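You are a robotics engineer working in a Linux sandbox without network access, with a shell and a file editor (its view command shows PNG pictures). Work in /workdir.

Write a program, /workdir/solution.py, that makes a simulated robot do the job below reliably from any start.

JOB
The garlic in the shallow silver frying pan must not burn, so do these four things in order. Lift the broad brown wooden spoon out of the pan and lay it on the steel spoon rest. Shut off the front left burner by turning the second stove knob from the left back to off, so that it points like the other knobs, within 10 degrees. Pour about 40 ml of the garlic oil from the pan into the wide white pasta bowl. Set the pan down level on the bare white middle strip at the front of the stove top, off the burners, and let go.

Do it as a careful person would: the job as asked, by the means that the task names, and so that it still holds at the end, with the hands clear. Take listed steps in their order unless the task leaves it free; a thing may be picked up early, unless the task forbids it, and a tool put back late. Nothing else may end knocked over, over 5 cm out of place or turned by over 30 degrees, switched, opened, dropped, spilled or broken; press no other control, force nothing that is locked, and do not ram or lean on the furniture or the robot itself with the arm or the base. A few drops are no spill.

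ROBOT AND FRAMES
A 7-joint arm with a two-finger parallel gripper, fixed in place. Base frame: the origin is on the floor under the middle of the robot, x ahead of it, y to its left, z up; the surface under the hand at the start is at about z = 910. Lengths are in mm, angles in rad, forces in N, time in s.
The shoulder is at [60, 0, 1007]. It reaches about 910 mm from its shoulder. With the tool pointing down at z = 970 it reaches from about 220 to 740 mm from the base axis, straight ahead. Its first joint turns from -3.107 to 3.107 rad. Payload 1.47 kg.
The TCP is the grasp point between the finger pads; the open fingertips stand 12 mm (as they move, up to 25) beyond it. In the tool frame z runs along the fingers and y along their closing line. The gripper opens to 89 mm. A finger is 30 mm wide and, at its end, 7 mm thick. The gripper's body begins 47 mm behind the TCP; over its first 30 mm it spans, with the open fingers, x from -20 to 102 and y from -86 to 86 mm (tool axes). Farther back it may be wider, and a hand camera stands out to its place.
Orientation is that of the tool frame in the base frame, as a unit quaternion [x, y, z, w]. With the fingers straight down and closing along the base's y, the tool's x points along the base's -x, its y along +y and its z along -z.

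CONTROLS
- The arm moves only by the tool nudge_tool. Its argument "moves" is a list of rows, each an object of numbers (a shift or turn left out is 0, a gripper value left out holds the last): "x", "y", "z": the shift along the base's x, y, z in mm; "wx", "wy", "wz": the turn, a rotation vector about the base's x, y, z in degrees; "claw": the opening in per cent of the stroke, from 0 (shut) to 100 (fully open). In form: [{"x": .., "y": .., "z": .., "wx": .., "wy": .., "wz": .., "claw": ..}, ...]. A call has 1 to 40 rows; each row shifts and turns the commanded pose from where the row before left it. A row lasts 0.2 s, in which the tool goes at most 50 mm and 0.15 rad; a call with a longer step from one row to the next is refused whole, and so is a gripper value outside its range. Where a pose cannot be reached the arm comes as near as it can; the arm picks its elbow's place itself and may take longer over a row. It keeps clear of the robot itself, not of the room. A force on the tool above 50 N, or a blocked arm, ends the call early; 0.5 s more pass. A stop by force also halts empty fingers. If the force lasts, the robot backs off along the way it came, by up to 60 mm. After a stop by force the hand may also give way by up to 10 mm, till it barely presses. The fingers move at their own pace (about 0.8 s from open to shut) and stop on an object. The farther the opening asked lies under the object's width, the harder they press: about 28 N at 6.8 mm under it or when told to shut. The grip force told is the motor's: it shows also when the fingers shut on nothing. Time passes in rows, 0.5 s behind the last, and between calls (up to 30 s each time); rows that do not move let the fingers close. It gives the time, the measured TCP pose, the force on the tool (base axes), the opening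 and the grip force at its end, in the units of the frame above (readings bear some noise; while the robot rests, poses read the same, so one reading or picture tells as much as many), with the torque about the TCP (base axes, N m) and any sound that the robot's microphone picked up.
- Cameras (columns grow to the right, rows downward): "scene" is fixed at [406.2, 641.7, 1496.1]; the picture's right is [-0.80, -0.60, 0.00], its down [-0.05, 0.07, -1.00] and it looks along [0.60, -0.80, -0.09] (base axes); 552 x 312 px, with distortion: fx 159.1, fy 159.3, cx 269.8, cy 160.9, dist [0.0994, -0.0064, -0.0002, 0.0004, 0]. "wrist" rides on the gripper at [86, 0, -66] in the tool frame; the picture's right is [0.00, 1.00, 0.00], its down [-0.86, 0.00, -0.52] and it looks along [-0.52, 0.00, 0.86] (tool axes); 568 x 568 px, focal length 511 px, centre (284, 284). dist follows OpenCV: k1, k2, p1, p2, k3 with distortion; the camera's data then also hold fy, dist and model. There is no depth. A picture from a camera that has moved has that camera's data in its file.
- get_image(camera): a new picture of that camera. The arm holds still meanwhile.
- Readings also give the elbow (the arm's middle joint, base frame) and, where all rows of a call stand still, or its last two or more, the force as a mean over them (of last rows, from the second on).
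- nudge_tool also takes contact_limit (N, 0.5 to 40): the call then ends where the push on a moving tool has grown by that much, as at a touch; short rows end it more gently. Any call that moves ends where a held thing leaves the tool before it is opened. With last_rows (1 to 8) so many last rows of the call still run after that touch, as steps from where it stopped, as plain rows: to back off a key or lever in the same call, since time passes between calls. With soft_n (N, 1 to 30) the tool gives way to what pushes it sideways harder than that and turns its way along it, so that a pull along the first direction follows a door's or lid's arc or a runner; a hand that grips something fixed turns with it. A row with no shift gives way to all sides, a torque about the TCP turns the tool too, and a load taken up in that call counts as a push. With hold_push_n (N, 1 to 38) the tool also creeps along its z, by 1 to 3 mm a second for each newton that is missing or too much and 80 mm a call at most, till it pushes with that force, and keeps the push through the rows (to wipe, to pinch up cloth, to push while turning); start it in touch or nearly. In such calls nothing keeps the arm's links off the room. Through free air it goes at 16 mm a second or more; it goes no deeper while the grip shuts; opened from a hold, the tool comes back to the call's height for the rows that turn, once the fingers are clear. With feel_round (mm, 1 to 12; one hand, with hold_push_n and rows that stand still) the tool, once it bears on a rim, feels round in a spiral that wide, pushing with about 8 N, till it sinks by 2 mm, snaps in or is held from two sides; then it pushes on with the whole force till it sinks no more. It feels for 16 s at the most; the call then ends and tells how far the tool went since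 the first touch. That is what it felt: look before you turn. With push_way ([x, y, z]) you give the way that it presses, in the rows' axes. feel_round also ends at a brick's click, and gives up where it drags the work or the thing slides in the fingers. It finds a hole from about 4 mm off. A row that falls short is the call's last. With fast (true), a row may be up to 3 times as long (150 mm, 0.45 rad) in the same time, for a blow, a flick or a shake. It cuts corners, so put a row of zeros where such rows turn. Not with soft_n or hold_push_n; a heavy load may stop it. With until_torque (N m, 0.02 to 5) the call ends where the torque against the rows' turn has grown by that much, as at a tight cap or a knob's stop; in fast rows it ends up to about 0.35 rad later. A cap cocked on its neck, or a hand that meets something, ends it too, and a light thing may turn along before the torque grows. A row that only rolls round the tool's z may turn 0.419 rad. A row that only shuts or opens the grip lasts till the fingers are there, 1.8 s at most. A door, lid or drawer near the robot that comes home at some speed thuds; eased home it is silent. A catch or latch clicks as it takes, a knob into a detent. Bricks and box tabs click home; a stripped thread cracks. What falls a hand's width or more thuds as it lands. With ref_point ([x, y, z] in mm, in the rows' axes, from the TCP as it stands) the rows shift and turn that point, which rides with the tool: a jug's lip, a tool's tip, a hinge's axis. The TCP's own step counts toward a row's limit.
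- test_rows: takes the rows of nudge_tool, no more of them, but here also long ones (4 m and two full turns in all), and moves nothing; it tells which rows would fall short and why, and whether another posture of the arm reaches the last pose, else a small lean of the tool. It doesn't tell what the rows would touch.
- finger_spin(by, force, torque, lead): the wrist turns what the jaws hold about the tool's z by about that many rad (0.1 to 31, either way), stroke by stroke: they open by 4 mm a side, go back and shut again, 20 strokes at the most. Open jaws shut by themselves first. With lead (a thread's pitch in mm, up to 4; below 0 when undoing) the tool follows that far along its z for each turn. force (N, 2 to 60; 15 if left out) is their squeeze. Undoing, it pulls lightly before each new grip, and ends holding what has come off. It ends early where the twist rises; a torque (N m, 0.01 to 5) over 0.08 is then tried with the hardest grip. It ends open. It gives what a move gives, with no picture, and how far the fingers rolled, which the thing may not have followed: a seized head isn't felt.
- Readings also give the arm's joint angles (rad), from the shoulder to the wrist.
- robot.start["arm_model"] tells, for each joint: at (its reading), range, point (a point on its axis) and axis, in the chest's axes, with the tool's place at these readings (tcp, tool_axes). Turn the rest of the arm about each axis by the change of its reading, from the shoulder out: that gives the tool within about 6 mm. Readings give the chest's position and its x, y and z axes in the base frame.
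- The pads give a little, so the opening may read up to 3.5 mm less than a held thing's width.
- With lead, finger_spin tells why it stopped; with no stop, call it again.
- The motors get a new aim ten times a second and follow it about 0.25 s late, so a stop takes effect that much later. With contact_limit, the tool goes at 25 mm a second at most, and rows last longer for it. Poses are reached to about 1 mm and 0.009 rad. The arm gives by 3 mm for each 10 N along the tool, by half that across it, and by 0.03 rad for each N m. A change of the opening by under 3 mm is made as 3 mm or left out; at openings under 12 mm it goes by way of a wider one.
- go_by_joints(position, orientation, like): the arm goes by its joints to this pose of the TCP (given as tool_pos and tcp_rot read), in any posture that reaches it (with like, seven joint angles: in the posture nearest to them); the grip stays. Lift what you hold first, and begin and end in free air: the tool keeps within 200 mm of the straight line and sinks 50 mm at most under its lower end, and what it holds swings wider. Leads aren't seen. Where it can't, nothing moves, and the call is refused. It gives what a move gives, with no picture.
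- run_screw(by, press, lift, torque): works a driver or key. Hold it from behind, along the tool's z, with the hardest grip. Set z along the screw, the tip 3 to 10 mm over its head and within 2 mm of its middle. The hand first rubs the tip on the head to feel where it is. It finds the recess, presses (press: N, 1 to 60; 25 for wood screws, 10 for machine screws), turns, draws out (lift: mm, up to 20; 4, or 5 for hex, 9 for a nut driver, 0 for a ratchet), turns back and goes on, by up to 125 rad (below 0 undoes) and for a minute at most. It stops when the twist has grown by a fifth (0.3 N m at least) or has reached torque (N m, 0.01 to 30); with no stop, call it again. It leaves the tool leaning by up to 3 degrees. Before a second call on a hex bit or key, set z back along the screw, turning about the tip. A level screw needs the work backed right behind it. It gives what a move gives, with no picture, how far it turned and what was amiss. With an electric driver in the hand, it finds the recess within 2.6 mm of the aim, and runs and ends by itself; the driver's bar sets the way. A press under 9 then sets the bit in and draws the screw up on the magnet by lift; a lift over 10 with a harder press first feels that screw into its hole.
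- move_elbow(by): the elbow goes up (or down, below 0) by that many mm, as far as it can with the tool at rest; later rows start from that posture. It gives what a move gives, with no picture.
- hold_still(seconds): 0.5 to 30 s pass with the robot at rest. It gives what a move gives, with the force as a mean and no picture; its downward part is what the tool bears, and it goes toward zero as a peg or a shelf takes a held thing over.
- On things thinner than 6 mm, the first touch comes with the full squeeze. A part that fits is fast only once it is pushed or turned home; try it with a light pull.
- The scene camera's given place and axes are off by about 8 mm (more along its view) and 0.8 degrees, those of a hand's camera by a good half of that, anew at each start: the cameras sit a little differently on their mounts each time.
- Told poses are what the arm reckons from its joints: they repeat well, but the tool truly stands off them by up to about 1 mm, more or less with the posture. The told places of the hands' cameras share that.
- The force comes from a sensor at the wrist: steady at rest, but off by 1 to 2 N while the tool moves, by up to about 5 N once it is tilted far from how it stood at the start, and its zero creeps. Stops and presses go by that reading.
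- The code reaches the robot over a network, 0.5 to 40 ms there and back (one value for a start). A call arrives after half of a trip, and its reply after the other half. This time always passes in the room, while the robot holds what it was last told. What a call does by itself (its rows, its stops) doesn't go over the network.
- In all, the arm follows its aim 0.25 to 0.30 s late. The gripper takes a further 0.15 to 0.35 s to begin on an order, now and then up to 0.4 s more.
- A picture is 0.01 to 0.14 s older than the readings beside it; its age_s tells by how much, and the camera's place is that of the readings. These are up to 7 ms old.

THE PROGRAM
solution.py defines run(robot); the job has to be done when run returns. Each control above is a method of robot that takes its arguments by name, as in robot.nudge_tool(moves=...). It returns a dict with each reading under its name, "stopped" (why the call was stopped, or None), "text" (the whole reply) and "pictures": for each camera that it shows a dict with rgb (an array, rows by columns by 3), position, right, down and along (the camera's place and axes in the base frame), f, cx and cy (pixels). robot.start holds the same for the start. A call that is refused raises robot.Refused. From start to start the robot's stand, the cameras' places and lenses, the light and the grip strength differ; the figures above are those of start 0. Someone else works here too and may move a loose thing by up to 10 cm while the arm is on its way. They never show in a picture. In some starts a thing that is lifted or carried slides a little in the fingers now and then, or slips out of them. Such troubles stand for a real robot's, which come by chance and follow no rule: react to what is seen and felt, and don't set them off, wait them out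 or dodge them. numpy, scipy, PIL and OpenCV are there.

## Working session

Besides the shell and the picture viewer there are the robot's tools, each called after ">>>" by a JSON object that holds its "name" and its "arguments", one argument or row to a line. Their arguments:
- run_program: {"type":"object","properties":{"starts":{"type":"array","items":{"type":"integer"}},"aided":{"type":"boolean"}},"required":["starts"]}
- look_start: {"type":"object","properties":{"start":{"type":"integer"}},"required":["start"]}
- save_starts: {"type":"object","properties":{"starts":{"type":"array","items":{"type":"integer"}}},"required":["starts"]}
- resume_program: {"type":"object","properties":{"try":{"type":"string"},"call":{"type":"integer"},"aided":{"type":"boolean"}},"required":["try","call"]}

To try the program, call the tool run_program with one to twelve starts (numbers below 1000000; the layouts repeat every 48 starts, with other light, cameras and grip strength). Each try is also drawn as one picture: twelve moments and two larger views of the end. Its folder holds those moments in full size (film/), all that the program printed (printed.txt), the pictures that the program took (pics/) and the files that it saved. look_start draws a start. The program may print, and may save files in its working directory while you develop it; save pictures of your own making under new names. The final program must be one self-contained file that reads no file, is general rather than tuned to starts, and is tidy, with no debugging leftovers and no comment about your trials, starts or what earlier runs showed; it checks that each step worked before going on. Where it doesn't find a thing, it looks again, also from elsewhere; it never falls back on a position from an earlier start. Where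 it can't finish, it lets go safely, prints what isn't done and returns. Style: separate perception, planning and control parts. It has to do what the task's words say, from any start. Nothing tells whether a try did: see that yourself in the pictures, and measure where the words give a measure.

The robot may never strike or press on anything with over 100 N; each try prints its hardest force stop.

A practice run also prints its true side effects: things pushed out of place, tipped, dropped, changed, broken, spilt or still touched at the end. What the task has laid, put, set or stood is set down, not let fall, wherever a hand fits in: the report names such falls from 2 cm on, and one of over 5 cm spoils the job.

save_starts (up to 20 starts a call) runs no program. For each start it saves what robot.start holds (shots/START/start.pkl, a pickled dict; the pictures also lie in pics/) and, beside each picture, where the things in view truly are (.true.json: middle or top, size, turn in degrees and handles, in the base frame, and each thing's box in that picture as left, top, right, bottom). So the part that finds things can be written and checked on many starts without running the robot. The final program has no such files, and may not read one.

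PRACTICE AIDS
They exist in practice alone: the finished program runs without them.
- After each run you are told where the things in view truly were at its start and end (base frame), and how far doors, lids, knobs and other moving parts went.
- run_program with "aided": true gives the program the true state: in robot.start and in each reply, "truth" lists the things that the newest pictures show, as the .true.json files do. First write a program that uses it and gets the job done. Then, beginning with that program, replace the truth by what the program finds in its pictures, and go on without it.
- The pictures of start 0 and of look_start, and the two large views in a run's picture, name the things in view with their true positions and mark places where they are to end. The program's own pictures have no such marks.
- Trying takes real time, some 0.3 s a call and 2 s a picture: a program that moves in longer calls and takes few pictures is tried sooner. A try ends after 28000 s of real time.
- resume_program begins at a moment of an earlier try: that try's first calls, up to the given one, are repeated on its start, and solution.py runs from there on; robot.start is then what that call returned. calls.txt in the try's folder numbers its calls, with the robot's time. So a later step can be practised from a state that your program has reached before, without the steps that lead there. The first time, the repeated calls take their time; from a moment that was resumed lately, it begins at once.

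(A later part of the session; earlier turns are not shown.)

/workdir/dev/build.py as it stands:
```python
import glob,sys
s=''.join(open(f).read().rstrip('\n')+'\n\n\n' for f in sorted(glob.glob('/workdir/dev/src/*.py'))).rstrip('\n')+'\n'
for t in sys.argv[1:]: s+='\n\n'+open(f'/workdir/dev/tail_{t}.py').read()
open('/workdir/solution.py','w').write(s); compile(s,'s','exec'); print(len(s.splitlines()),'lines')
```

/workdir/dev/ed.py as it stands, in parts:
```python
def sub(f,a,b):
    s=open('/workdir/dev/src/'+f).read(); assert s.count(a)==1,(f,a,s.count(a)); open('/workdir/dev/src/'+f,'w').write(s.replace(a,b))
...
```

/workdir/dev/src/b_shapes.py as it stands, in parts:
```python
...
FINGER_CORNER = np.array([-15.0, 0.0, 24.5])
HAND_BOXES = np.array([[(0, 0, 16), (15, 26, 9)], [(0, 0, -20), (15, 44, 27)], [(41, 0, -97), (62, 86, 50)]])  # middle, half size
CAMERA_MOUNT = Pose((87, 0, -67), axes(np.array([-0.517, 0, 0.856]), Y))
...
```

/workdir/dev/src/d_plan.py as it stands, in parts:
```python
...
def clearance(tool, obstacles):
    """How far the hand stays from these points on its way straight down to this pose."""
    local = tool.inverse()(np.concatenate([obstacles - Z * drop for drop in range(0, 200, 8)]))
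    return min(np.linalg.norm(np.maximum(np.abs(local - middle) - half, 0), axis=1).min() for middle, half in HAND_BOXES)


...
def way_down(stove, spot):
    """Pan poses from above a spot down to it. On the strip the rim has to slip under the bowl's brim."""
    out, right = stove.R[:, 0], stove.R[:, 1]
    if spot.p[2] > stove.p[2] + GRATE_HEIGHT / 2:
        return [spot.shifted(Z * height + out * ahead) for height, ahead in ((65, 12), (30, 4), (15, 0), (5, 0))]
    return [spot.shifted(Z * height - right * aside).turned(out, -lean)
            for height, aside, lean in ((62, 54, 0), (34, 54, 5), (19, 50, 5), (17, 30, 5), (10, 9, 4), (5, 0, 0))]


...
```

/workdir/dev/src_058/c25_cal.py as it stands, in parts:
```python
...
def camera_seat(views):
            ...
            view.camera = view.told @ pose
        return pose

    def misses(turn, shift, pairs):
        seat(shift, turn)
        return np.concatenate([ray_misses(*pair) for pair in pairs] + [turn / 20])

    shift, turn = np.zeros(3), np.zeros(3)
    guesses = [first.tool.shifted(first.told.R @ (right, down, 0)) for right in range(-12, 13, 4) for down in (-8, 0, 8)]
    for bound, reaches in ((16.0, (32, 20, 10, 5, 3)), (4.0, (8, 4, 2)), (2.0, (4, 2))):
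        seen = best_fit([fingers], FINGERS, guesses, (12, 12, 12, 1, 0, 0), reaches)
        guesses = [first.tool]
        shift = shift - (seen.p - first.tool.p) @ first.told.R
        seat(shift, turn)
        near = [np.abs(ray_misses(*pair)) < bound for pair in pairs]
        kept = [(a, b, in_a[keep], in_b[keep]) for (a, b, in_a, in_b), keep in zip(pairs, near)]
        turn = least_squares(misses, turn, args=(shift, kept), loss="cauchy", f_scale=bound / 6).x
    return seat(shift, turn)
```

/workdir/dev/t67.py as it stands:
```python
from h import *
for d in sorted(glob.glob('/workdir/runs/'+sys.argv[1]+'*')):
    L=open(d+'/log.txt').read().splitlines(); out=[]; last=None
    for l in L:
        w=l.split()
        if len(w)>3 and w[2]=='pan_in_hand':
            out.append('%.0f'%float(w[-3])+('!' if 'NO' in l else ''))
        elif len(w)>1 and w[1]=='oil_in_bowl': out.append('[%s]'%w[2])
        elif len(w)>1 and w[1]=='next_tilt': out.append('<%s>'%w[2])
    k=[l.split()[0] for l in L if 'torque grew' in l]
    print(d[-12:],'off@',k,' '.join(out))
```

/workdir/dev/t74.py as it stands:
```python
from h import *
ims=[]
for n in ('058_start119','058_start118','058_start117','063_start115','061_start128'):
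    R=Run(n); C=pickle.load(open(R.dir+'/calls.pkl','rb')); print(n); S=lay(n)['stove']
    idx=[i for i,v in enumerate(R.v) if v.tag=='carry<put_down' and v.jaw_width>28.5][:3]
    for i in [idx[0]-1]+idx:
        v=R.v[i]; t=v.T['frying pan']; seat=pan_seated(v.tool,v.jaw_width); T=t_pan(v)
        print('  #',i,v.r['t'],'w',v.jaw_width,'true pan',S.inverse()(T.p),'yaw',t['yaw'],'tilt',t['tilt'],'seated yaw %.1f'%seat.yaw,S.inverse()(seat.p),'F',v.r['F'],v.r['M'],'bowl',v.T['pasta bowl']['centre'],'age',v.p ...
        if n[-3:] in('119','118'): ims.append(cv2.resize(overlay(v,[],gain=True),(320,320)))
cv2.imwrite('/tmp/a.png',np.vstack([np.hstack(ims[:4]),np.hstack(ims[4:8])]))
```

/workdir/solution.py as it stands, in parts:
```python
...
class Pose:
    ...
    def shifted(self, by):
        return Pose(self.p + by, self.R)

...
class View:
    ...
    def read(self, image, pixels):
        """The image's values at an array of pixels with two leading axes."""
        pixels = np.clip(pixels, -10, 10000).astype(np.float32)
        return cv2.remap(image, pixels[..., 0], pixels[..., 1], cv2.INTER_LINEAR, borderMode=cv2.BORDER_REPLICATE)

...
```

```bash
cd /workdir/dev; python3 t74.py
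```

```text
058_start119
  # 38 168.6 w 36.0 true pan [-157.   -61.7   70.8] yaw 122.0 tilt 3 seated yaw 125.3 [-147.9  -58.    71.5] F [0.0, -0.3, -9.4] [1.62, 1.01, -0.02] bowl [162.0, -519.0, 956.0] age 0.027
  # 39 172.3 w 38.4 true pan [-127.2  -10.3   26.4] yaw 105.0 tilt 19 seated yaw 121.3 [-100.2  -47.7   26.9] F [-0.2, 0.1, -9.1] [1.71, 0.67, 0.02] bowl [162.0, -519.0, 956.0] age 0.02
  # 40 175.8 w 37.9 true pan [-117.     2.7    8.5] yaw 115.0 tilt 5 seated yaw 121.6 [-101.1   -4.9   11.8] F [1.8, 0.7, -8.5] [1.58, 0.76, 0.48] bowl [162.0, -519.0, 956.0] age 0.027
  # 41 177.9 w 37.9 true pan [-107.7    4.8    1.7] yaw 118.0 tilt 1 seated yaw 122.0 [-98.1   9.1   5.2] F [2.3, 0.4, -7.7] [1.27, 0.78, 0.55] bowl [162.0, -519.0, 956.0] age 0.04
058_start118
  # 38 168.1 w 39.2 true pan [-157.8  -61.4   57.3] yaw 122.0 tilt 4 seated yaw 125.1 [-145.8  -48.7   63.2] F [-2.0, -1.8, -10.6] [1.5, 1.1, 0.15] bowl [112.0, -469.0, 956.0] age 0.096
  # 39 171.4 w 39.7 true pan [-118.2  -34.4   34.6] yaw 113.0 tilt 14 seated yaw 121.0 [-94.5 -40.7  35.8] F [-1.9, -1.8, -10.3] [1.63, 0.91, 0.06] bowl [112.0, -469.0, 956.0] age 0.105
  # 40 175.1 w 39.2 true pan [-115.1    1.1   11.6] yaw 117.0 tilt 8 seated yaw 121.3 [-96.7   5.6  13.1] F [-0.1, -1.4, -9.3] [1.48, 0.89, 0.33] bowl [112.0, -469.0, 956.0] age 0.103
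  # 41 177.1 w 38.7 true pan [-108.4    5.     4. ] yaw 119.0 tilt 1 seated yaw 121.4 [-95.8  18.1   8.5] F [0.0, -1.9, -9.9] [1.51, 0.9, 0.48] bowl [112.0, -469.0, 956.0] age 0.083
058_start117
  # 47 205.1 w 34.6 true pan [-154.8  -64.7   74.8] yaw 125.0 tilt 3 seated yaw 125.7 [-150.1  -59.2   73.6] F [0.1, -0.1, -9.7] [1.56, 1.01, 0.03] bowl [62.0, -569.0, 956.0] age 0.02
  # 48 208.2 w 37.1 true pan [-107.6  -52.6   24.1] yaw 120.0 tilt 6 seated yaw 121.9 [-99.5 -49.9  27.9] F [0.0, 0.4, -9.4] [1.56, 0.89, 0.11] bowl [62.0, -569.0, 956.0] age 0.038
  # 49 211.9 w 37.1 true pan [-108.9    2.1   10.2] yaw 119.0 tilt 6 seated yaw 121.5 [-100.3    4.3   12.1] F [0.2, 0.2, -9.7] [1.64, 0.92, 0.04] bowl [62.0, -569.0, 956.0] age 0.039
  # 50 213.7 w 37.1 true pan [-107.5    8.     5.2] yaw 119.0 tilt 1 seated yaw 121.5 [-100.1   12.3    8.3] F [1.5, 0.7, -9.0] [1.52, 0.77, 0.47] bowl [62.0, -569.0, 956.0] age 0.023
063_start115
  # 38 172.0 w 42.3 true pan [-156.   -62.8   70.9] yaw 122.0 tilt 2 seated yaw 125.0 [-146.   -49.1   76.5] F [0.0, 0.2, -9.1] [1.79, 1.05, -0.04] bowl [112.0, -519.0, 956.0] age 0.018
  # 39 175.1 w 42.8 true pan [-121.3  -31.    33.9] yaw 111.0 tilt 17 seated yaw 120.9 [-98.7 -41.4  38. ] F [0.0, 0.1, -9.1] [1.89, 0.82, -0.04] bowl [112.0, -519.0, 956.0] age 0.027
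  # 40 178.7 w 42.1 true pan [-115.4    2.4   11.8] yaw 115.0 tilt 8 seated yaw 120.9 [-98.8   5.6  13.6] F [1.5, 0.3, -7.2] [1.49, 0.76, 0.23] bowl [112.0, -519.0, 956.0] age 0.031
  # 41 180.8 w 42.1 true pan [-113.1    2.1    3.2] yaw 117.0 tilt 3 seated yaw 121.7 [-99.1  11.3   6.1] F [0.8, 0.0, -7.4] [1.45, 0.78, 0.14] bowl [112.0, -519.0, 956.0] age 0.051
061_start128
  # 38 160.3 w 36.0 true pan [-153.8  -65.    68.2] yaw 125.0 tilt 2 seated yaw 124.2 [-155.5  -63.5   68.6] F [-2.8, 1.2, -9.8] [1.63, 0.8, 0.55] bowl [112.0, -469.0, 956.0] age 0.101
  # 39 163.4 w 36.0 true pan [-106.4  -53.1   31.9] yaw 121.0 tilt 7 seated yaw 120.4 [-105.6  -54.2   30.8] F [-2.9, 1.0, -9.2] [1.63, 0.66, 0.44] bowl [112.0, -469.0, 956.0] age 0.097
  # 40 167.0 w 36.0 true pan [-106.4   -7.1    9.9] yaw 121.0 tilt 7 seated yaw 120.1 [-106.1   -8.2    8.4] F [-3.1, 1.1, -9.1] [1.63, 0.65, 0.46] bowl [112.0, -469.0, 956.0] age 0.103
  # 41 168.8 w 36.0 true pan [-104.    -3.2    2.9] yaw 121.0 tilt 3 seated yaw 120.9 [-105.2   -2.5    3.3] F [-3.0, 1.2, -9.2] [1.63, 0.66, 0.48] bowl [112.0, -469.0, 956.0] age 0.101
```

View /tmp/a.png

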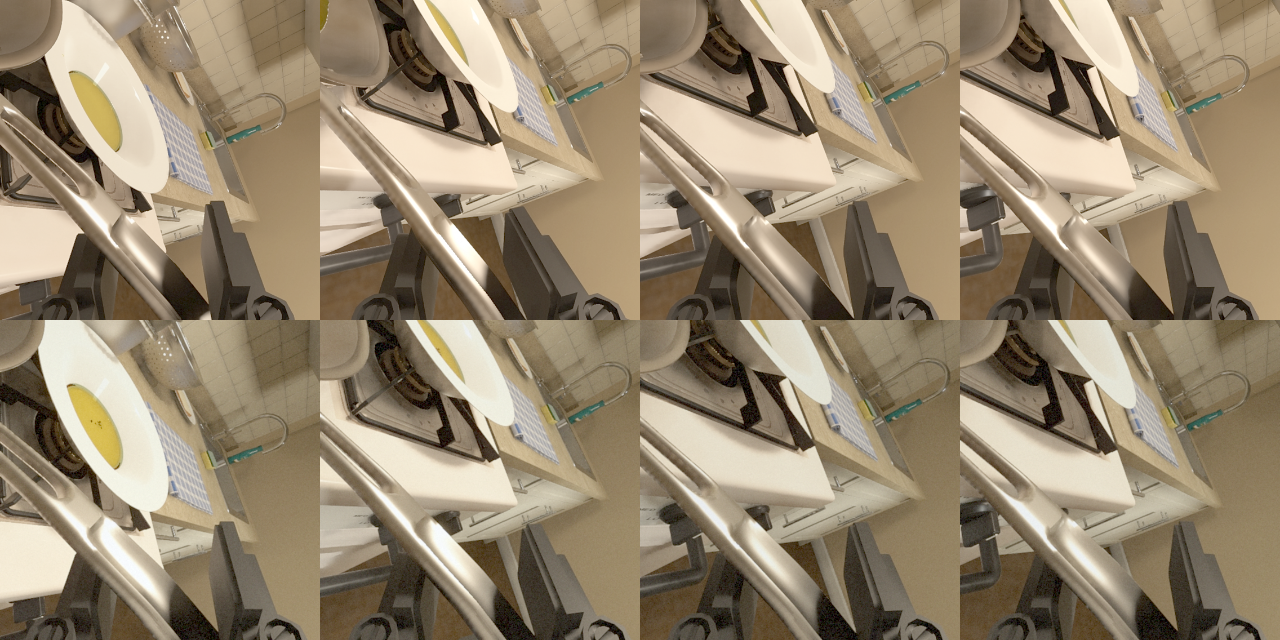

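```bash
cd /workdir/dev; cp -r src src_065pre; cat ed.py; python3 - <<'EOF'
from ed import *
sub('d_plan.py','((62, 54, 0), (34, 54, 5), (19, 50, 5)','((62, 54, 0), (31, 54, 0), (19, 50, 5)')
sub('b_shapes.py','HAND_BOXES = np.array([[(0, 0, 16), (15, 26, 9)], [(0, 0, -20), (15, 44, 27)], [(41, 0, -97), (62, 86, 50)]])  # middle, half size',
'''HAND_BOXES = np.array([[(0, 0, 16), (15, 26, 9)],  # middle and half size: fingertips, fingers, body
                       [(0, 0, -20), (15, 44, 27)],
                       [(41, 0, -97), (62, 86, 50)]])''')
sub('d_plan.py','''    return min(np.linalg.norm(np.maximum(np.abs(local - middle) - half, 0), axis=1).min() for middle, half in HAND_BOXES)''',
'''    beyond = np.abs(local[:, None] - HAND_BOXES[:, 0]) - HAND_BOXES[:, 1]
    return np.linalg.norm(np.maximum(beyond, 0), axis=2).min()''')
sub('c25_cal.py','''    guesses = [first.tool.shifted(first.told.R @ (right, down, 0)) for right in range(-12, 13, 4) for down in (-8, 0, 8)]''',
'''    guesses = [first.tool.shifted(first.told.R @ (right, down, 0))
               for right in range(-12, 13, 4) for down in (-8, 0, 8)]''')
EOF
python3 build.py; awk 'length>120{print FILENAME": "FNR": "length}' src/*.py
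python3 - <<'EOF'
import ast,re,collections
s=open('/workdir/solution.py').read(); t=ast.parse(s)
names=[]
for n in ast.walk(t):
    if isinstance(n,(ast.FunctionDef,ast.ClassDef)): names.append(n.name)
for n in t.body:
    if isinstance(n,ast.Assign):
        for x in ast.walk(n.targets[0]):
            if isinstance(x,ast.Name): names.append(x.id)
    if isinstance(n,(ast.Import,ast.ImportFrom)): names+= [a.asname or a.name for a in n.names]
print([n for n in set(names) if len(re.findall(r'\b'+n+r'\b',s))<2])
EOF
python3 -m pyflakes /workdir/solution.py 2>&1 | head
```

```text
def sub(f,a,b):
    s=open('/workdir/dev/src/'+f).read(); assert s.count(a)==1,(f,a,s.count(a)); open('/workdir/dev/src/'+f,'w').write(s.replace(a,b))
def cut(f,a,b,new):
    s=open('/workdir/dev/src/'+f).read(); assert s.count(a)==1,(f,a,s.count(a)); i=s.index(a); j=s.index(b,i) if b else len(s)
    open('/workdir/dev/src/'+f,'w').write(s[:i]+new+s[j:])
1448 lines
['__add__', '__matmul__', '__call__']
python3.13: No module named pyflakes
```

```bash
cd /workdir/dev; awk 'length>120{print FILENAME": "FNR": "length}' src/*.py; python3 build.py log
```

```text
1489 lines
```

>>> {"name": "run_program", "arguments": {
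  "starts": [118,119,132,133,134,135,136,137,138,139],
  "aided": true
}}

```text
start 118: the program ran to its end; ended at 195 s after 128 calls; force stops 0; side effects: none; picture: runs/065_start118/film.png
truly, at the start (base frame, mm): wooden spoon middle [419.0, -452.0, 985.0], turned 147.0 degrees; spoon rest middle [302.0, -711.0, 930.0], turned -91.0 degrees; front left burner knob middle [535.0, -303.0, 838.0], turned to 90.0 degrees (shut 0.0, open 165.0); frying pan middle [458.0, -429.0, 978.0], turned 152.0 degrees; pasta bowl middle [112.0, -469.0, 956.0], turned 180.0 degrees; stove middle strip top [331.0, -435.0, 914.0], turned 180.0 degrees
truly, at the end (base frame, mm): wooden spoon middle [287.0, -706.0, 944.0], turned 93.0 degrees; spoon rest middle [303.0, -711.0, 930.0], turned -91.0 degrees; front left burner knob middle [535.0, -303.0, 838.0], turned to -0.0 degrees (shut 0.0, open 165.0); frying pan middle [281.0, -326.0, 958.0], turned 121.0 degrees; pasta bowl middle [112.0, -469.0, 956.0], turned 180.0 degrees; stove middle strip top [331.0, -435.0, 914.0], turned 180.0 degrees; oven knob middle [333.0, -303.0, 838.0], turned to 0.0 degrees (shut 0.0, open 265.0)
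truly, parts that move: front left burner knob turns from 0 (shut) to 165 (open) degrees: 90 at the start, -0 to 91.5 on the way, -0 at the end; hood light knob turns from 0 (shut) to 90 (open) degrees: 90 at the start, 90 to 90 on the way, 90 at the end; oven knob turns from 0 (shut) to 265 (open) degrees: 0 at the start, 0 to 0 on the way, 0 at the end; back left burner knob turns from 0 (shut) to 165 (open) degrees: 0 at the start, 0 to 0 on the way, 0 at the end; front right burner knob turns from 0 (shut) to 165 (open) degrees: 0 at the start, 0 to 0 on the way, 0 at the end; oven door turns from 0 (shut) to 88 (open) degrees: -0 at the start, -0 to -0 on the way, -0 at the end; back right burner knob turns from 0 (shut) to 165 (open) degrees: 0 at the start, 0 to 0 on the way, 0 at the end
Done: the spoon lies on its rest
Done: the knob points -3 degrees from off
Done: the bowl holds about 39 ml
Done: the pan stands on the strip

start 119: the program ran to its end; ended at 225 s after 147 calls; force stops 0; side effects: none; picture: runs/065_start119/film.png
truly, at the start (base frame, mm): wooden spoon middle [469.0, -502.0, 985.0], turned 147.0 degrees; spoon rest middle [352.0, -761.0, 930.0], turned -91.0 degrees; front left burner knob middle [585.0, -353.0, 838.0], turned to 90.0 degrees (shut 0.0, open 165.0); frying pan middle [508.0, -479.0, 978.0], turned 152.0 degrees; pasta bowl middle [162.0, -519.0, 956.0], turned 180.0 degrees; stove middle strip top [381.0, -485.0, 914.0], turned 180.0 degrees
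truly, at the end (base frame, mm): wooden spoon middle [338.0, -756.0, 944.0], turned 94.0 degrees; spoon rest middle [352.0, -761.0, 930.0], turned -91.0 degrees; front left burner knob middle [585.0, -353.0, 838.0], turned to -0.0 degrees (shut 0.0, open 165.0); frying pan middle [330.0, -378.0, 958.0], turned 120.0 degrees; pasta bowl middle [162.0, -519.0, 956.0], turned 180.0 degrees; stove middle strip top [381.0, -485.0, 914.0], turned 180.0 degrees; oven knob middle [383.0, -353.0, 838.0], turned to 0.0 degrees (shut 0.0, open 265.0)
truly, parts that move: front left burner knob turns from 0 (shut) to 165 (open) degrees: 90 at the start, -0 to 90 on the way, -0 at the end; oven knob turns from 0 (shut) to 265 (open) degrees: 0 at the start, 0 to 0 on the way, 0 at the end; back left burner knob turns from 0 (shut) to 165 (open) degrees: 0 at the start, 0 to 0 on the way, 0 at the end; front right burner knob turns from 0 (shut) to 165 (open) degrees: 0 at the start, 0 to 0 on the way, 0 at the end; back right burner knob turns from 0 (shut) to 165 (open) degrees: 0 at the start, 0 to 0 on the way, 0 at the end; oven door turns from 0 (shut) to 88 (open) degrees: -0 at the start, -0 to -0 on the way, -0 at the end
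Done: the spoon lies on its rest
Done: the knob points 2 degrees from off
Done: the bowl holds about 39 ml
Done: the pan stands on the strip

start 132: the program ran to its end; ended at 222 s after 147 calls; force stops 0; side effects: none; picture: runs/065_start132/film.png
truly, at the start (base frame, mm): wooden spoon middle [469.0, -502.0, 985.0], turned 147.0 degrees; spoon rest middle [352.0, -761.0, 930.0], turned -91.0 degrees; front left burner knob middle [585.0, -353.0, 838.0], turned to 90.0 degrees (shut 0.0, open 165.0); frying pan middle [508.0, -479.0, 978.0], turned 152.0 degrees; pasta bowl middle [162.0, -519.0, 956.0], turned 180.0 degrees; stove middle strip top [381.0, -485.0, 914.0], turned 180.0 degrees; oven knob middle [383.0, -353.0, 838.0], turned to 0.0 degrees (shut 0.0, open 265.0); front right burner knob middle [181.0, -353.0, 838.0], turned to 0.0 degrees (shut 0.0, open 165.0); burner grate middle [162.0, -523.0, 922.0], turned 180.0 degrees
truly, at the end (base frame, mm): wooden spoon middle [340.0, -754.0, 944.0], turned 95.0 degrees; spoon rest middle [352.0, -761.0, 930.0], turned -91.0 degrees; front left burner knob middle [585.0, -353.0, 838.0], turned to -0.0 degrees (shut 0.0, open 165.0); frying pan middle [333.0, -374.0, 958.0], turned 122.0 degrees; pasta bowl middle [162.0, -519.0, 956.0], turned 180.0 degrees; stove middle strip top [381.0, -485.0, 914.0], turned 180.0 degrees; oven knob middle [383.0, -353.0, 838.0], turned to 0.0 degrees (shut 0.0, open 265.0)
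truly, parts that move: front left burner knob turns from 0 (shut) to 165 (open) degrees: 90 at the start, -0 to 91.4 on the way, -0 at the end; oven knob turns from 0 (shut) to 265 (open) degrees: 0 at the start, 0 to 0 on the way, 0 at the end; front right burner knob turns from 0 (shut) to 165 (open) degrees: 0 at the start, 0 to 0 on the way, 0 at the end; hood light knob turns from 0 (shut) to 90 (open) degrees: 90 at the start, 90 to 90 on the way, 90 at the end; back left burner knob turns from 0 (shut) to 165 (open) degrees: 0 at the start, 0 to 0 on the way, 0 at the end; back right burner knob turns from 0 (shut) to 165 (open) degrees: 0 at the start, 0 to 0 on the way, 0 at the end; oven door turns from 0 (shut) to 88 (open) degrees: -0 at the start, -0 to -0 on the way, -0 at the end
Done: the spoon lies on its rest
Done: the knob points 1 degrees from off
Done: the bowl holds about 39 ml
Done: the pan stands on the strip

start 133: the program ran to its end; ended at 190 s after 128 calls; force stops 0; side effects: none; picture: runs/065_start133/film.png
truly, at the start (base frame, mm): wooden spoon middle [419.0, -502.0, 985.0], turned 147.0 degrees; spoon rest middle [302.0, -761.0, 930.0], turned -91.0 degrees; front left burner knob middle [535.0, -353.0, 838.0], turned to 90.0 degrees (shut 0.0, open 165.0); frying pan middle [458.0, -479.0, 978.0], turned 152.0 degrees; pasta bowl middle [112.0, -519.0, 956.0], turned 180.0 degrees; stove middle strip top [331.0, -485.0, 914.0], turned 180.0 degrees
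truly, at the end (base frame, mm): wooden spoon middle [289.0, -754.0, 944.0], turned 94.0 degrees; spoon rest middle [302.0, -761.0, 930.0], turned -91.0 degrees; front left burner knob middle [535.0, -353.0, 838.0], turned to -0.0 degrees (shut 0.0, open 165.0); frying pan middle [280.0, -376.0, 958.0], turned 122.0 degrees; pasta bowl middle [112.0, -519.0, 956.0], turned 180.0 degrees; stove middle strip top [331.0, -485.0, 914.0], turned 180.0 degrees; oven knob middle [333.0, -353.0, 838.0], turned to 0.0 degrees (shut 0.0, open 265.0)
truly, parts that move: front left burner knob turns from 0 (shut) to 165 (open) degrees: 90 at the start, -0 to 91.1 on the way, -0 at the end; hood light knob turns from 0 (shut) to 90 (open) degrees: 90 at the start, 90 to 90 on the way, 90 at the end; oven knob turns from 0 (shut) to 265 (open) degrees: 0 at the start, 0 to 0 on the way, 0 at the end; back left burner knob turns from 0 (shut) to 165 (open) degrees: 0 at the start, 0 to 0 on the way, 0 at the end; front right burner knob turns from 0 (shut) to 165 (open) degrees: 0 at the start, 0 to 0 on the way, 0 at the end; back right burner knob turns from 0 (shut) to 165 (open) degrees: 0 at the start, 0 to 0 on the way, 0 at the end; oven door turns from 0 (shut) to 88 (open) degrees: -0 at the start, -0 to -0 on the way, -0 at the end
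Done: the spoon lies on its rest
Done: the knob points 1 degrees from off
Done: the bowl holds about 38 ml
Done: the pan stands on the strip

start 134: the program ran to its end; ended at 190 s after 128 calls; force stops 0; side effects: none; picture: runs/065_start134/film.png
truly, at the start (base frame, mm): wooden spoon middle [469.0, -502.0, 985.0], turned 147.0 degrees; spoon rest middle [352.0, -761.0, 930.0], turned -91.0 degrees; front left burner knob middle [585.0, -353.0, 838.0], turned to 90.0 degrees (shut 0.0, open 165.0); frying pan middle [508.0, -479.0, 978.0], turned 152.0 degrees; pasta bowl middle [162.0, -519.0, 956.0], turned 180.0 degrees; stove middle strip top [381.0, -485.0, 914.0], turned 180.0 degrees; burner grate middle [162.0, -523.0, 922.0], turned 180.0 degrees; front right burner knob middle [181.0, -353.0, 838.0], turned to 0.0 degrees (shut 0.0, open 165.0); hood light knob middle [150.0, -471.0, 1655.0], turned to 90.0 degrees (shut 0.0, open 90.0); back right burner knob middle [81.0, -353.0, 838.0], turned to 0.0 degrees (shut 0.0, open 165.0)
truly, at the end (base frame, mm): wooden spoon middle [340.0, -755.0, 944.0], turned 94.0 degrees; spoon rest middle [352.0, -761.0, 930.0], turned -91.0 degrees; front left burner knob middle [585.0, -353.0, 838.0], turned to -0.0 degrees (shut 0.0, open 165.0); frying pan middle [331.0, -376.0, 958.0], turned 122.0 degrees; pasta bowl middle [162.0, -519.0, 956.0], turned 180.0 degrees; stove middle strip top [381.0, -485.0, 914.0], turned 180.0 degrees; oven knob middle [383.0, -353.0, 838.0], turned to 0.0 degrees (shut 0.0, open 265.0)
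truly, parts that move: front left burner knob turns from 0 (shut) to 165 (open) degrees: 90 at the start, -0 to 91.1 on the way, -0 at the end; front right burner knob turns from 0 (shut) to 165 (open) degrees: 0 at the start, 0 to 0 on the way, 0 at the end; hood light knob turns from 0 (shut) to 90 (open) degrees: 90 at the start, 90 to 90 on the way, 90 at the end; back right burner knob turns from 0 (shut) to 165 (open) degrees: 0 at the start, 0 to 0 on the way, 0 at the end; oven knob turns from 0 (shut) to 265 (open) degrees: 0 at the start, 0 to 0 on the way, 0 at the end; back left burner knob turns from 0 (shut) to 165 (open) degrees: 0 at the start, 0 to 0 on the way, 0 at the end; oven door turns from 0 (shut) to 88 (open) degrees: -0 at the start, -0 to -0 on the way, -0 at the end
Done: the spoon lies on its rest
Done: the knob points 1 degrees from off
Done: the bowl holds about 42 ml
Done: the pan stands on the strip

start 135: the program ran to its end; ended at 190 s after 128 calls; force stops 0; side effects: none; picture: runs/065_start135/film.png
truly, at the start (base frame, mm): wooden spoon middle [419.0, -502.0, 985.0], turned 147.0 degrees; spoon rest middle [302.0, -761.0, 930.0], turned -91.0 degrees; front left burner knob middle [535.0, -353.0, 838.0], turned to 90.0 degrees (shut 0.0, open 165.0); frying pan middle [458.0, -479.0, 978.0], turned 152.0 degrees; pasta bowl middle [112.0, -519.0, 956.0], turned 180.0 degrees; stove middle strip top [331.0, -485.0, 914.0], turned 180.0 degrees; burner grate middle [112.0, -523.0, 922.0], turned 180.0 degrees; front right burner knob middle [131.0, -353.0, 838.0], turned to 0.0 degrees (shut 0.0, open 165.0)
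truly, at the end (base frame, mm): wooden spoon middle [290.0, -755.0, 944.0], turned 95.0 degrees; spoon rest middle [302.0, -761.0, 930.0], turned -91.0 degrees; front left burner knob middle [535.0, -353.0, 838.0], turned to -0.0 degrees (shut 0.0, open 165.0); frying pan middle [280.0, -376.0, 958.0], turned 122.0 degrees; pasta bowl middle [112.0, -519.0, 956.0], turned 180.0 degrees; stove middle strip top [331.0, -485.0, 914.0], turned 180.0 degrees; oven knob middle [333.0, -353.0, 838.0], turned to 0.0 degrees (shut 0.0, open 265.0)
truly, parts that move: front left burner knob turns from 0 (shut) to 165 (open) degrees: 90 at the start, -0 to 92.1 on the way, -0 at the end; front right burner knob turns from 0 (shut) to 165 (open) degrees: 0 at the start, 0 to 0 on the way, 0 at the end; hood light knob turns from 0 (shut) to 90 (open) degrees: 90 at the start, 90 to 90 on the way, 90 at the end; oven knob turns from 0 (shut) to 265 (open) degrees: 0 at the start, 0 to 0 on the way, 0 at the end; back left burner knob turns from 0 (shut) to 165 (open) degrees: 0 at the start, 0 to 0 on the way, 0 at the end; back right burner knob turns from 0 (shut) to 165 (open) degrees: 0 at the start, 0 to 0 on the way, 0 at the end; oven door turns from 0 (shut) to 88 (open) degrees: -0 at the start, -0 to -0 on the way, -0 at the end
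Done: the spoon lies on its rest
Done: the knob points 1 degrees from off
Done: the bowl holds about 39 ml
Done: the pan stands on the strip

start 136: the program ran to its end; ended at 141 s after 107 calls; force stops 0; side effects: wooden spoon was dropped, not set down; wooden spoon was let fall 7 cm into its place; picture: runs/065_start136/film.png
truly, at the start (base frame, mm): wooden spoon middle [419.0, -502.0, 985.0], turned 147.0 degrees; spoon rest middle [302.0, -761.0, 930.0], turned -91.0 degrees; front left burner knob middle [535.0, -353.0, 838.0], turned to 90.0 degrees (shut 0.0, open 165.0); frying pan middle [458.0, -479.0, 978.0], turned 152.0 degrees; pasta bowl middle [112.0, -519.0, 956.0], turned 180.0 degrees; stove middle strip top [331.0, -485.0, 914.0], turned 180.0 degrees; hood light knob middle [100.0, -471.0, 1655.0], turned to 90.0 degrees (shut 0.0, open 90.0)
truly, at the end (base frame, mm): wooden spoon middle [329.0, -502.0, 919.0], turned 132.0 degrees; spoon rest middle [302.0, -761.0, 930.0], turned -91.0 degrees; front left burner knob middle [535.0, -353.0, 838.0], turned to -0.0 degrees (shut 0.0, open 165.0); frying pan middle [458.0, -479.0, 978.0], turned 152.0 degrees; pasta bowl middle [112.0, -519.0, 956.0], turned 180.0 degrees; stove middle strip top [331.0, -485.0, 914.0], turned 180.0 degrees; burner grate middle [112.0, -523.0, 922.0], turned 180.0 degrees; stock pot lid middle [112.0, -749.0, 1094.0], turned -90.0 degrees; stock pot middle [112.0, -749.0, 1003.0], turned -90.0 degrees; oven knob middle [333.0, -353.0, 838.0], turned to 0.0 degrees (shut 0.0, open 265.0); burner grate middle [550.0, -523.0, 922.0], turned 180.0 degrees; front right burner knob middle [131.0, -353.0, 838.0], turned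 to 0.0 degrees (shut 0.0, open 165.0); saucepan middle [474.0, -734.0, 993.0], turned 154.0 degrees; cast iron griddle middle [602.0, -750.0, 1027.0], turned 30.0 degrees
truly, parts that move: front left burner knob turns from 0 (shut) to 165 (open) degrees: 90 at the start, -0 to 90 on the way, -0 at the end; hood light knob turns from 0 (shut) to 90 (open) degrees: 90 at the start, 90 to 90 on the way, 90 at the end; oven knob turns from 0 (shut) to 265 (open) degrees: 0 at the start, 0 to 0 on the way, 0 at the end; back left burner knob turns from 0 (shut) to 165 (open) degrees: 0 at the start, 0 to 0 on the way, 0 at the end; front right burner knob turns from 0 (shut) to 165 (open) degrees: 0 at the start, 0 to 0 on the way, 0 at the end; back right burner knob turns from 0 (shut) to 165 (open) degrees: 0 at the start, 0 to 0 on the way, 0 at the end; oven door turns from 0 (shut) to 88 (open) degrees: -0 at the start, -0 to -0 on the way, -0 at the end
Trouble: stopped in row 9: the held thing left the tool; the commanded pose is now the measured one
Trouble: the spoon lies where the hand has no room
Trouble: the spoon lies where the hand has no room
Done: the knob points 1 degrees from off
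Trouble: the spoon lies where the hand has no room
Trouble: the spoon lies where the hand has no room
Not done: laying the spoon on its rest
Not done: pouring the oil
Not done: setting the pan on the strip

start 137: the program ran to its end; ended at 192 s after 128 calls; force stops 0; side effects: none; picture: runs/065_start137/film.png
truly, at the start (base frame, mm): wooden spoon middle [419.0, -502.0, 985.0], turned 147.0 degrees; spoon rest middle [302.0, -761.0, 930.0], turned -91.0 degrees; front left burner knob middle [535.0, -353.0, 838.0], turned to 90.0 degrees (shut 0.0, open 165.0); frying pan middle [458.0, -479.0, 978.0], turned 152.0 degrees; pasta bowl middle [112.0, -519.0, 956.0], turned 180.0 degrees; stove middle strip top [331.0, -485.0, 914.0], turned 180.0 degrees; hood light knob middle [100.0, -471.0, 1655.0], turned to 90.0 degrees (shut 0.0, open 90.0); burner grate middle [112.0, -522.0, 922.0], turned 180.0 degrees
truly, at the end (base frame, mm): wooden spoon middle [291.0, -754.0, 944.0], turned 95.0 degrees; spoon rest middle [302.0, -761.0, 930.0], turned -91.0 degrees; front left burner knob middle [535.0, -353.0, 838.0], turned to -0.0 degrees (shut 0.0, open 165.0); frying pan middle [281.0, -377.0, 958.0], turned 122.0 degrees; pasta bowl middle [112.0, -519.0, 956.0], turned -180.0 degrees; stove middle strip top [331.0, -485.0, 914.0], turned 180.0 degrees; oven knob middle [333.0, -353.0, 838.0], turned to 0.0 degrees (shut 0.0, open 265.0)
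truly, parts that move: front left burner knob turns from 0 (shut) to 165 (open) degrees: 90 at the start, -0 to 90.5 on the way, -0 at the end; hood light knob turns from 0 (shut) to 90 (open) degrees: 90 at the start, 90 to 90 on the way, 90 at the end; oven knob turns from 0 (shut) to 265 (open) degrees: 0 at the start, 0 to 0 on the way, 0 at the end; back left burner knob turns from 0 (shut) to 165 (open) degrees: 0 at the start, 0 to 0 on the way, 0 at the end; front right burner knob turns from 0 (shut) to 165 (open) degrees: 0 at the start, 0 to 0 on the way, 0 at the end; back right burner knob turns from 0 (shut) to 165 (open) degrees: 0 at the start, 0 to 0 on the way, 0 at the end; oven door turns from 0 (shut) to 88 (open) degrees: -0 at the start, -0 to -0 on the way, -0 at the end
Done: the spoon lies on its rest
Done: the knob points 2 degrees from off
Done: the bowl holds about 40 ml
Done: the pan stands on the strip

start 138: the program ran to its end; ended at 191 s after 128 calls; force stops 0; side effects: none; picture: runs/065_start138/film.png
truly, at the start (base frame, mm): wooden spoon middle [419.0, -502.0, 985.0], turned 147.0 degrees; spoon rest middle [302.0, -761.0, 930.0], turned -91.0 degrees; front left burner knob middle [535.0, -353.0, 838.0], turned to 90.0 degrees (shut 0.0, open 165.0); frying pan middle [458.0, -479.0, 978.0], turned 152.0 degrees; pasta bowl middle [112.0, -519.0, 956.0], turned 180.0 degrees; stove middle strip top [331.0, -485.0, 914.0], turned 180.0 degrees
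truly, at the end (base frame, mm): wooden spoon middle [289.0, -756.0, 944.0], turned 94.0 degrees; spoon rest middle [302.0, -761.0, 930.0], turned -91.0 degrees; front left burner knob middle [535.0, -353.0, 838.0], turned to -0.0 degrees (shut 0.0, open 165.0); frying pan middle [279.0, -378.0, 958.0], turned 122.0 degrees; pasta bowl middle [112.0, -519.0, 956.0], turned 180.0 degrees; stove middle strip top [331.0, -485.0, 914.0], turned 180.0 degrees; oven knob middle [333.0, -353.0, 838.0], turned to 0.0 degrees (shut 0.0, open 265.0)
truly, parts that move: front left burner knob turns from 0 (shut) to 165 (open) degrees: 90 at the start, -0 to 91.5 on the way, -0 at the end; hood light knob turns from 0 (shut) to 90 (open) degrees: 90 at the start, 90 to 90 on the way, 90 at the end; oven knob turns from 0 (shut) to 265 (open) degrees: 0 at the start, 0 to 0 on the way, 0 at the end; back left burner knob turns from 0 (shut) to 165 (open) degrees: 0 at the start, 0 to 0 on the way, 0 at the end; front right burner knob turns from 0 (shut) to 165 (open) degrees: 0 at the start, 0 to 0 on the way, 0 at the end; back right burner knob turns from 0 (shut) to 165 (open) degrees: 0 at the start, 0 to 0 on the way, 0 at the end; oven door turns from 0 (shut) to 88 (open) degrees: -0 at the start, -0 to -0 on the way, -0 at the end
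Done: the spoon lies on its rest
Done: the knob points 2 degrees from off
Done: the bowl holds about 38 ml
Done: the pan stands on the strip

start 139: the program ran to its end; ended at 193 s after 128 calls; force stops 0; side effects: none; picture: runs/065_start139/film.png
truly, at the start (base frame, mm): wooden spoon middle [419.0, -502.0, 985.0], turned 147.0 degrees; spoon rest middle [302.0, -761.0, 930.0], turned -91.0 degrees; front left burner knob middle [535.0, -353.0, 838.0], turned to 90.0 degrees (shut 0.0, open 165.0); frying pan middle [458.0, -479.0, 978.0], turned 152.0 degrees; pasta bowl middle [112.0, -519.0, 956.0], turned 180.0 degrees; stove middle strip top [331.0, -485.0, 914.0], turned 180.0 degrees; burner grate middle [112.0, -523.0, 922.0], turned 180.0 degrees; front right burner knob middle [131.0, -353.0, 838.0], turned to 0.0 degrees (shut 0.0, open 165.0); stock pot lid middle [112.0, -749.0, 1094.0], turned -90.0 degrees; oven knob middle [333.0, -353.0, 838.0], turned to 0.0 degrees (shut 0.0, open 265.0); hood light knob middle [100.0, -471.0, 1655.0], turned to 90.0 degrees (shut 0.0, open 90.0)
truly, at the end (base frame, mm): wooden spoon middle [290.0, -754.0, 944.0], turned 94.0 degrees; spoon rest middle [302.0, -761.0, 930.0], turned -91.0 degrees; front left burner knob middle [535.0, -353.0, 838.0], turned to -0.0 degrees (shut 0.0, open 165.0); frying pan middle [281.0, -376.0, 958.0], turned 122.0 degrees; pasta bowl middle [112.0, -519.0, 956.0], turned 180.0 degrees; stove middle strip top [331.0, -485.0, 914.0], turned 180.0 degrees; oven knob middle [333.0, -353.0, 838.0], turned to 0.0 degrees (shut 0.0, open 265.0)
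truly, parts that move: front left burner knob turns from 0 (shut) to 165 (open) degrees: 90 at the start, -0 to 90 on the way, -0 at the end; front right burner knob turns from 0 (shut) to 165 (open) degrees: 0 at the start, 0 to 0 on the way, 0 at the end; oven knob turns from 0 (shut) to 265 (open) degrees: 0 at the start, 0 to 0 on the way, 0 at the end; hood light knob turns from 0 (shut) to 90 (open) degrees: 90 at the start, 90 to 90 on the way, 90 at the end; back left burner knob turns from 0 (shut) to 165 (open) degrees: 0 at the start, 0 to 0 on the way, 0 at the end; oven door turns from 0 (shut) to 88 (open) degrees: -0 at the start, -0 to -0 on the way, -0 at the end; back right burner knob turns from 0 (shut) to 165 (open) degrees: 0 at the start, 0 to 0 on the way, 0 at the end
Done: the spoon lies on its rest
Done: the knob points -1 degrees from off
Done: the bowl holds about 40 ml
Done: the pan stands on the strip
```

```bash
cd /workdir; cat runs/065_start136/log.txt; sed -n 1,60p runs/065_start136/calls.txt | cut -c1-200; cd dev; python3 t67.py 065
```

```text
0.0 brightest_bearing -80.0 []
5.3 #1 find_stove STOVE 0.56/0.22 314 OK [ 336.9 -351.2  914. ] 89.6 0.0 0.0 w 88.8 fz 0.0
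17.1 #6 refine_stove STOVE 0.61/0.38 889 OK [ 330.6 -357.7  914. ] 90.0 0.0 0.0 w 88.8 fz 0.5
17.1 #6 find_spoon SPOON 0.80/0.30 600 OK [ 421.3 -498.7  985.7] 147.0 17.4 17.5 w 88.8 fz 0.5
17.1 #6 find_rest REST 0.63/0.35 313 OK [ 303.6 -639.6  914. ] 89.3 0.0 0.0 w 88.8 fz 0.5
17.1 #6 find_pan PAN_RIM 0.88/0.33 390 OK [ 547.  -528.2  934.9] 151.7 0.0 0.0 w 88.8 fz 0.5
25.5 #7 spoon_still_at SPOON 0.77/0.40 162 OK [ 422.1 -498.8  986.3] 147.2 17.4 17.4 w 32.5 fz 0.2
35.2 #8 spoon_sag SPOON 0.81/0.55 62 OK [ 422.3 -498.4 1049.6] 161.0 21.8 21.8 w 21.6 fz -0.5
35.2 spoon_sag 0.4 []
37.6 STOP stopped in row 9: the held thing left the tool; the commanded pose is  [-0.2 -0.1 -0.4]
58.1 #15 find_spoon SPOON 0.67/0.30 878 OK [ 332.5 -499.   920.2] 132.0 -0.3 3.9 w 88.8 fz -0.1
58.1 #15 find_rest REST 0.66/0.35 535 OK [ 303.7 -639.8  914. ] 89.3 0.0 0.0 w 88.8 fz -0.1
58.1 #15 find_pan PAN_RIM 0.90/0.33 430 OK [ 547.6 -528.2  934.5] 151.9 0.0 0.0 w 88.8 fz -0.1
58.1 #15 find_bowl BOWL 0.84/0.30 195 OK [ 111.1 -520.3  934. ] 0.0 0.0 0.0 w 88.8 fz -0.1
77.6 #22 find_spoon SPOON 0.65/0.30 877 OK [ 332.4 -498.9  920.1] 132.0 -0.4 4.0 w 88.8 fz -0.1
77.6 #22 find_rest REST 0.71/0.35 535 OK [ 303.5 -639.8  914. ] 89.3 0.0 0.0 w 88.8 fz -0.1
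77.6 #22 find_pan PAN_RIM 0.90/0.33 432 OK [ 547.7 -528.2  934.3] 151.9 0.0 0.0 w 88.8 fz -0.1
77.6 #22 find_bowl BOWL 0.83/0.30 192 OK [ 111.  -520.1  934. ] 0.0 0.0 0.0 w 88.8 fz -0.1
88.3 #24 find_knob KNOB 0.71/0.40 64 OK [ 535.5 -357.9  840. ] -0.0 1.8 90.0 w 88.8 fz 0.0
90.3 #25 knob_still_at KNOB 0.73/0.40 128 OK [ 535.4 -357.5  840. ] -0.0 1.9 90.0 w 26.9 fz -0.1
99.7 STOP stopped in row 18: the torque grew by the amount asked; the commanded  [-2.1  1.4 -0.6]
103.2 #26 find_knob KNOB 0.65/0.40 64 OK [ 535.4 -359.5  838. ] -0.0 88.6 90.0 w 32.5 fz -0.5
121.6 #33 find_spoon SPOON 0.67/0.30 882 OK [ 333.5 -500.4  920.8] 132.2 -0.1 3.8 w 88.8 fz -0.5
121.6 #33 find_rest REST 0.67/0.35 533 OK [ 303.6 -639.9  914. ] 89.2 0.0 0.0 w 88.8 fz -0.5
121.6 #33 find_pan PAN_RIM 0.90/0.33 431 OK [ 547.3 -528.3  934.7] 151.8 0.0 0.0 w 88.8 fz -0.5
121.6 #33 find_bowl BOWL 0.82/0.30 197 OK [ 111.2 -520.2  934. ] 0.0 0.0 0.0 w 88.8 fz -0.5
140.8 #40 find_spoon SPOON 0.69/0.30 878 OK [ 334.6 -501.   921. ] 132.2 -0.5 4.9 w 88.8 fz -0.4
140.8 #40 find_rest REST 0.66/0.35 536 OK [ 303.6 -639.7  914. ] 89.3 0.0 0.0 w 88.8 fz -0.4
140.8 #40 find_pan PAN_RIM 0.89/0.33 431 OK [ 547.5 -528.2  934.5] 151.8 0.0 0.0 w 88.8 fz -0.4
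140.8 #40 find_bowl BOWL 0.81/0.30 195 OK [ 111.2 -519.9  934. ] 0.0 0.0 0.0 w 88.8 fz -0.4
140.8 joints [-1.4 -0.9 -1.3  1.4 -2.2  0.4 -1.2] [0.4 0.8 0.8 2.6 1.  2.1 2.8]
1 3.4 s go_by_joints
2 3.4 s get_image
3 5.3 s go_by_joints
4 5.3 s get_image
5 8.7 s nudge_tool
6 8.8 s get_image
7 10.5 s nudge_tool
8 10.6 s get_image
9 12.9 s nudge_tool
10 12.9 s get_image
11 15.1 s nudge_tool
12 15.1 s get_image
13 17.1 s nudge_tool
14 17.1 s get_image
15 21.9 s nudge_tool
16 23.9 s go_by_joints
17 25.5 s nudge_tool
18 25.5 s get_image
19 27.1 s nudge_tool
20 28.6 s nudge_tool
21 30.4 s nudge_tool
22 31.9 s nudge_tool
23 33.3 s nudge_tool
24 35.2 s nudge_tool
25 35.2 s get_image
26 37.6 s nudge_tool
27 39.0 s nudge_tool
28 41.1 s nudge_tool
29 43.0 s nudge_tool
30 44.7 s go_by_joints
31 45.9 s nudge_tool
32 45.9 s get_image
33 47.4 s nudge_tool
34 47.5 s get_image
35 49.6 s nudge_tool
36 49.6 s get_image
37 51.4 s nudge_tool
38 51.4 s get_image
39 53.9 s nudge_tool
40 53.9 s get_image
41 56.1 s nudge_tool
42 56.1 s get_image
43 58.1 s nudge_tool
44 58.1 s get_image
45 61.8 s nudge_tool
46 64.3 s go_by_joints
47 65.5 s nudge_tool
48 65.5 s get_image
49 67.1 s nudge_tool
50 67.1 s get_image
51 69.1 s nudge_tool
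52 69.1 s get_image
53 70.9 s nudge_tool
54 70.9 s get_image
55 73.4 s nudge_tool
56 73.4 s get_image
57 75.6 s nudge_tool
58 75.6 s get_image
59 77.6 s nudge_tool
60 77.6 s get_image
065_start118 off@ ['70.5'] 37 37 37 [0.0] <36.8> 37 35 35 35 35 36 36 [28.2] <39.2> 36 36 36 35 34 34 34 [39.0] 34 34 34
065_start119 off@ ['71.0'] 37 37 37 [0.0] <36.8> 37 36 36 36 35 35 35 [19.9] <39.3> 35 35 34 32 32 32 32 [35.7] <38.5> 33 33 33 33 32 32 32 [38.6] 32 32 32
065_start132 off@ ['69.1'] 36 36 36 [0.0] <36.8> 36 36 36 36 36 36 36 [22.8] <39.4> 36 36 35 34 33 33 33 [35.7] <38.6> 33 33 33 33 32 32 32 [39.0] 32 32 32
065_start133 off@ ['69.4'] 36 36 36 [0.0] <36.8> 36 36 36 36 36 36 36 [23.2] <39.8> 36 36 36 36 35 36 36 [37.8] 36 36 36
065_start134 off@ ['68.8'] 38 38 38 [0.0] <36.8> 38 38 38 38 38 38 38 [22.0] <39.9> 38 38 38 38 38 38 38 [41.9] 38 38 38
065_start135 off@ ['69.1'] 38 38 38 [0.0] <36.8> 38 38 38 38 38 38 38 [21.2] <39.9> 38 38 37 37 37 37 37 [39.0] 37 37 37
065_start136 off@ ['99.7'] 
065_start137 off@ ['69.5'] 37 37 37 [0.0] <36.8> 37 37 37 36 36 36 36 [22.4] <39.7> 36 36 36 36 35 35 36 [40.3] 36 36 36
065_start138 off@ ['69.6'] 37 37 37 [0.0] <36.8> 37 37 37 37 37 37 37 [26.1] <39.2> 37 37 37 36 36 36 36 [38.2] 36 36 36
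065_start139 off@ ['71.0'] 37 37 37 [0.0] <36.8> 37 37 37 36 36 36 36 [23.7] <40.1> 36 36 36 36 36 36 36 [39.8] 36 36 36
```

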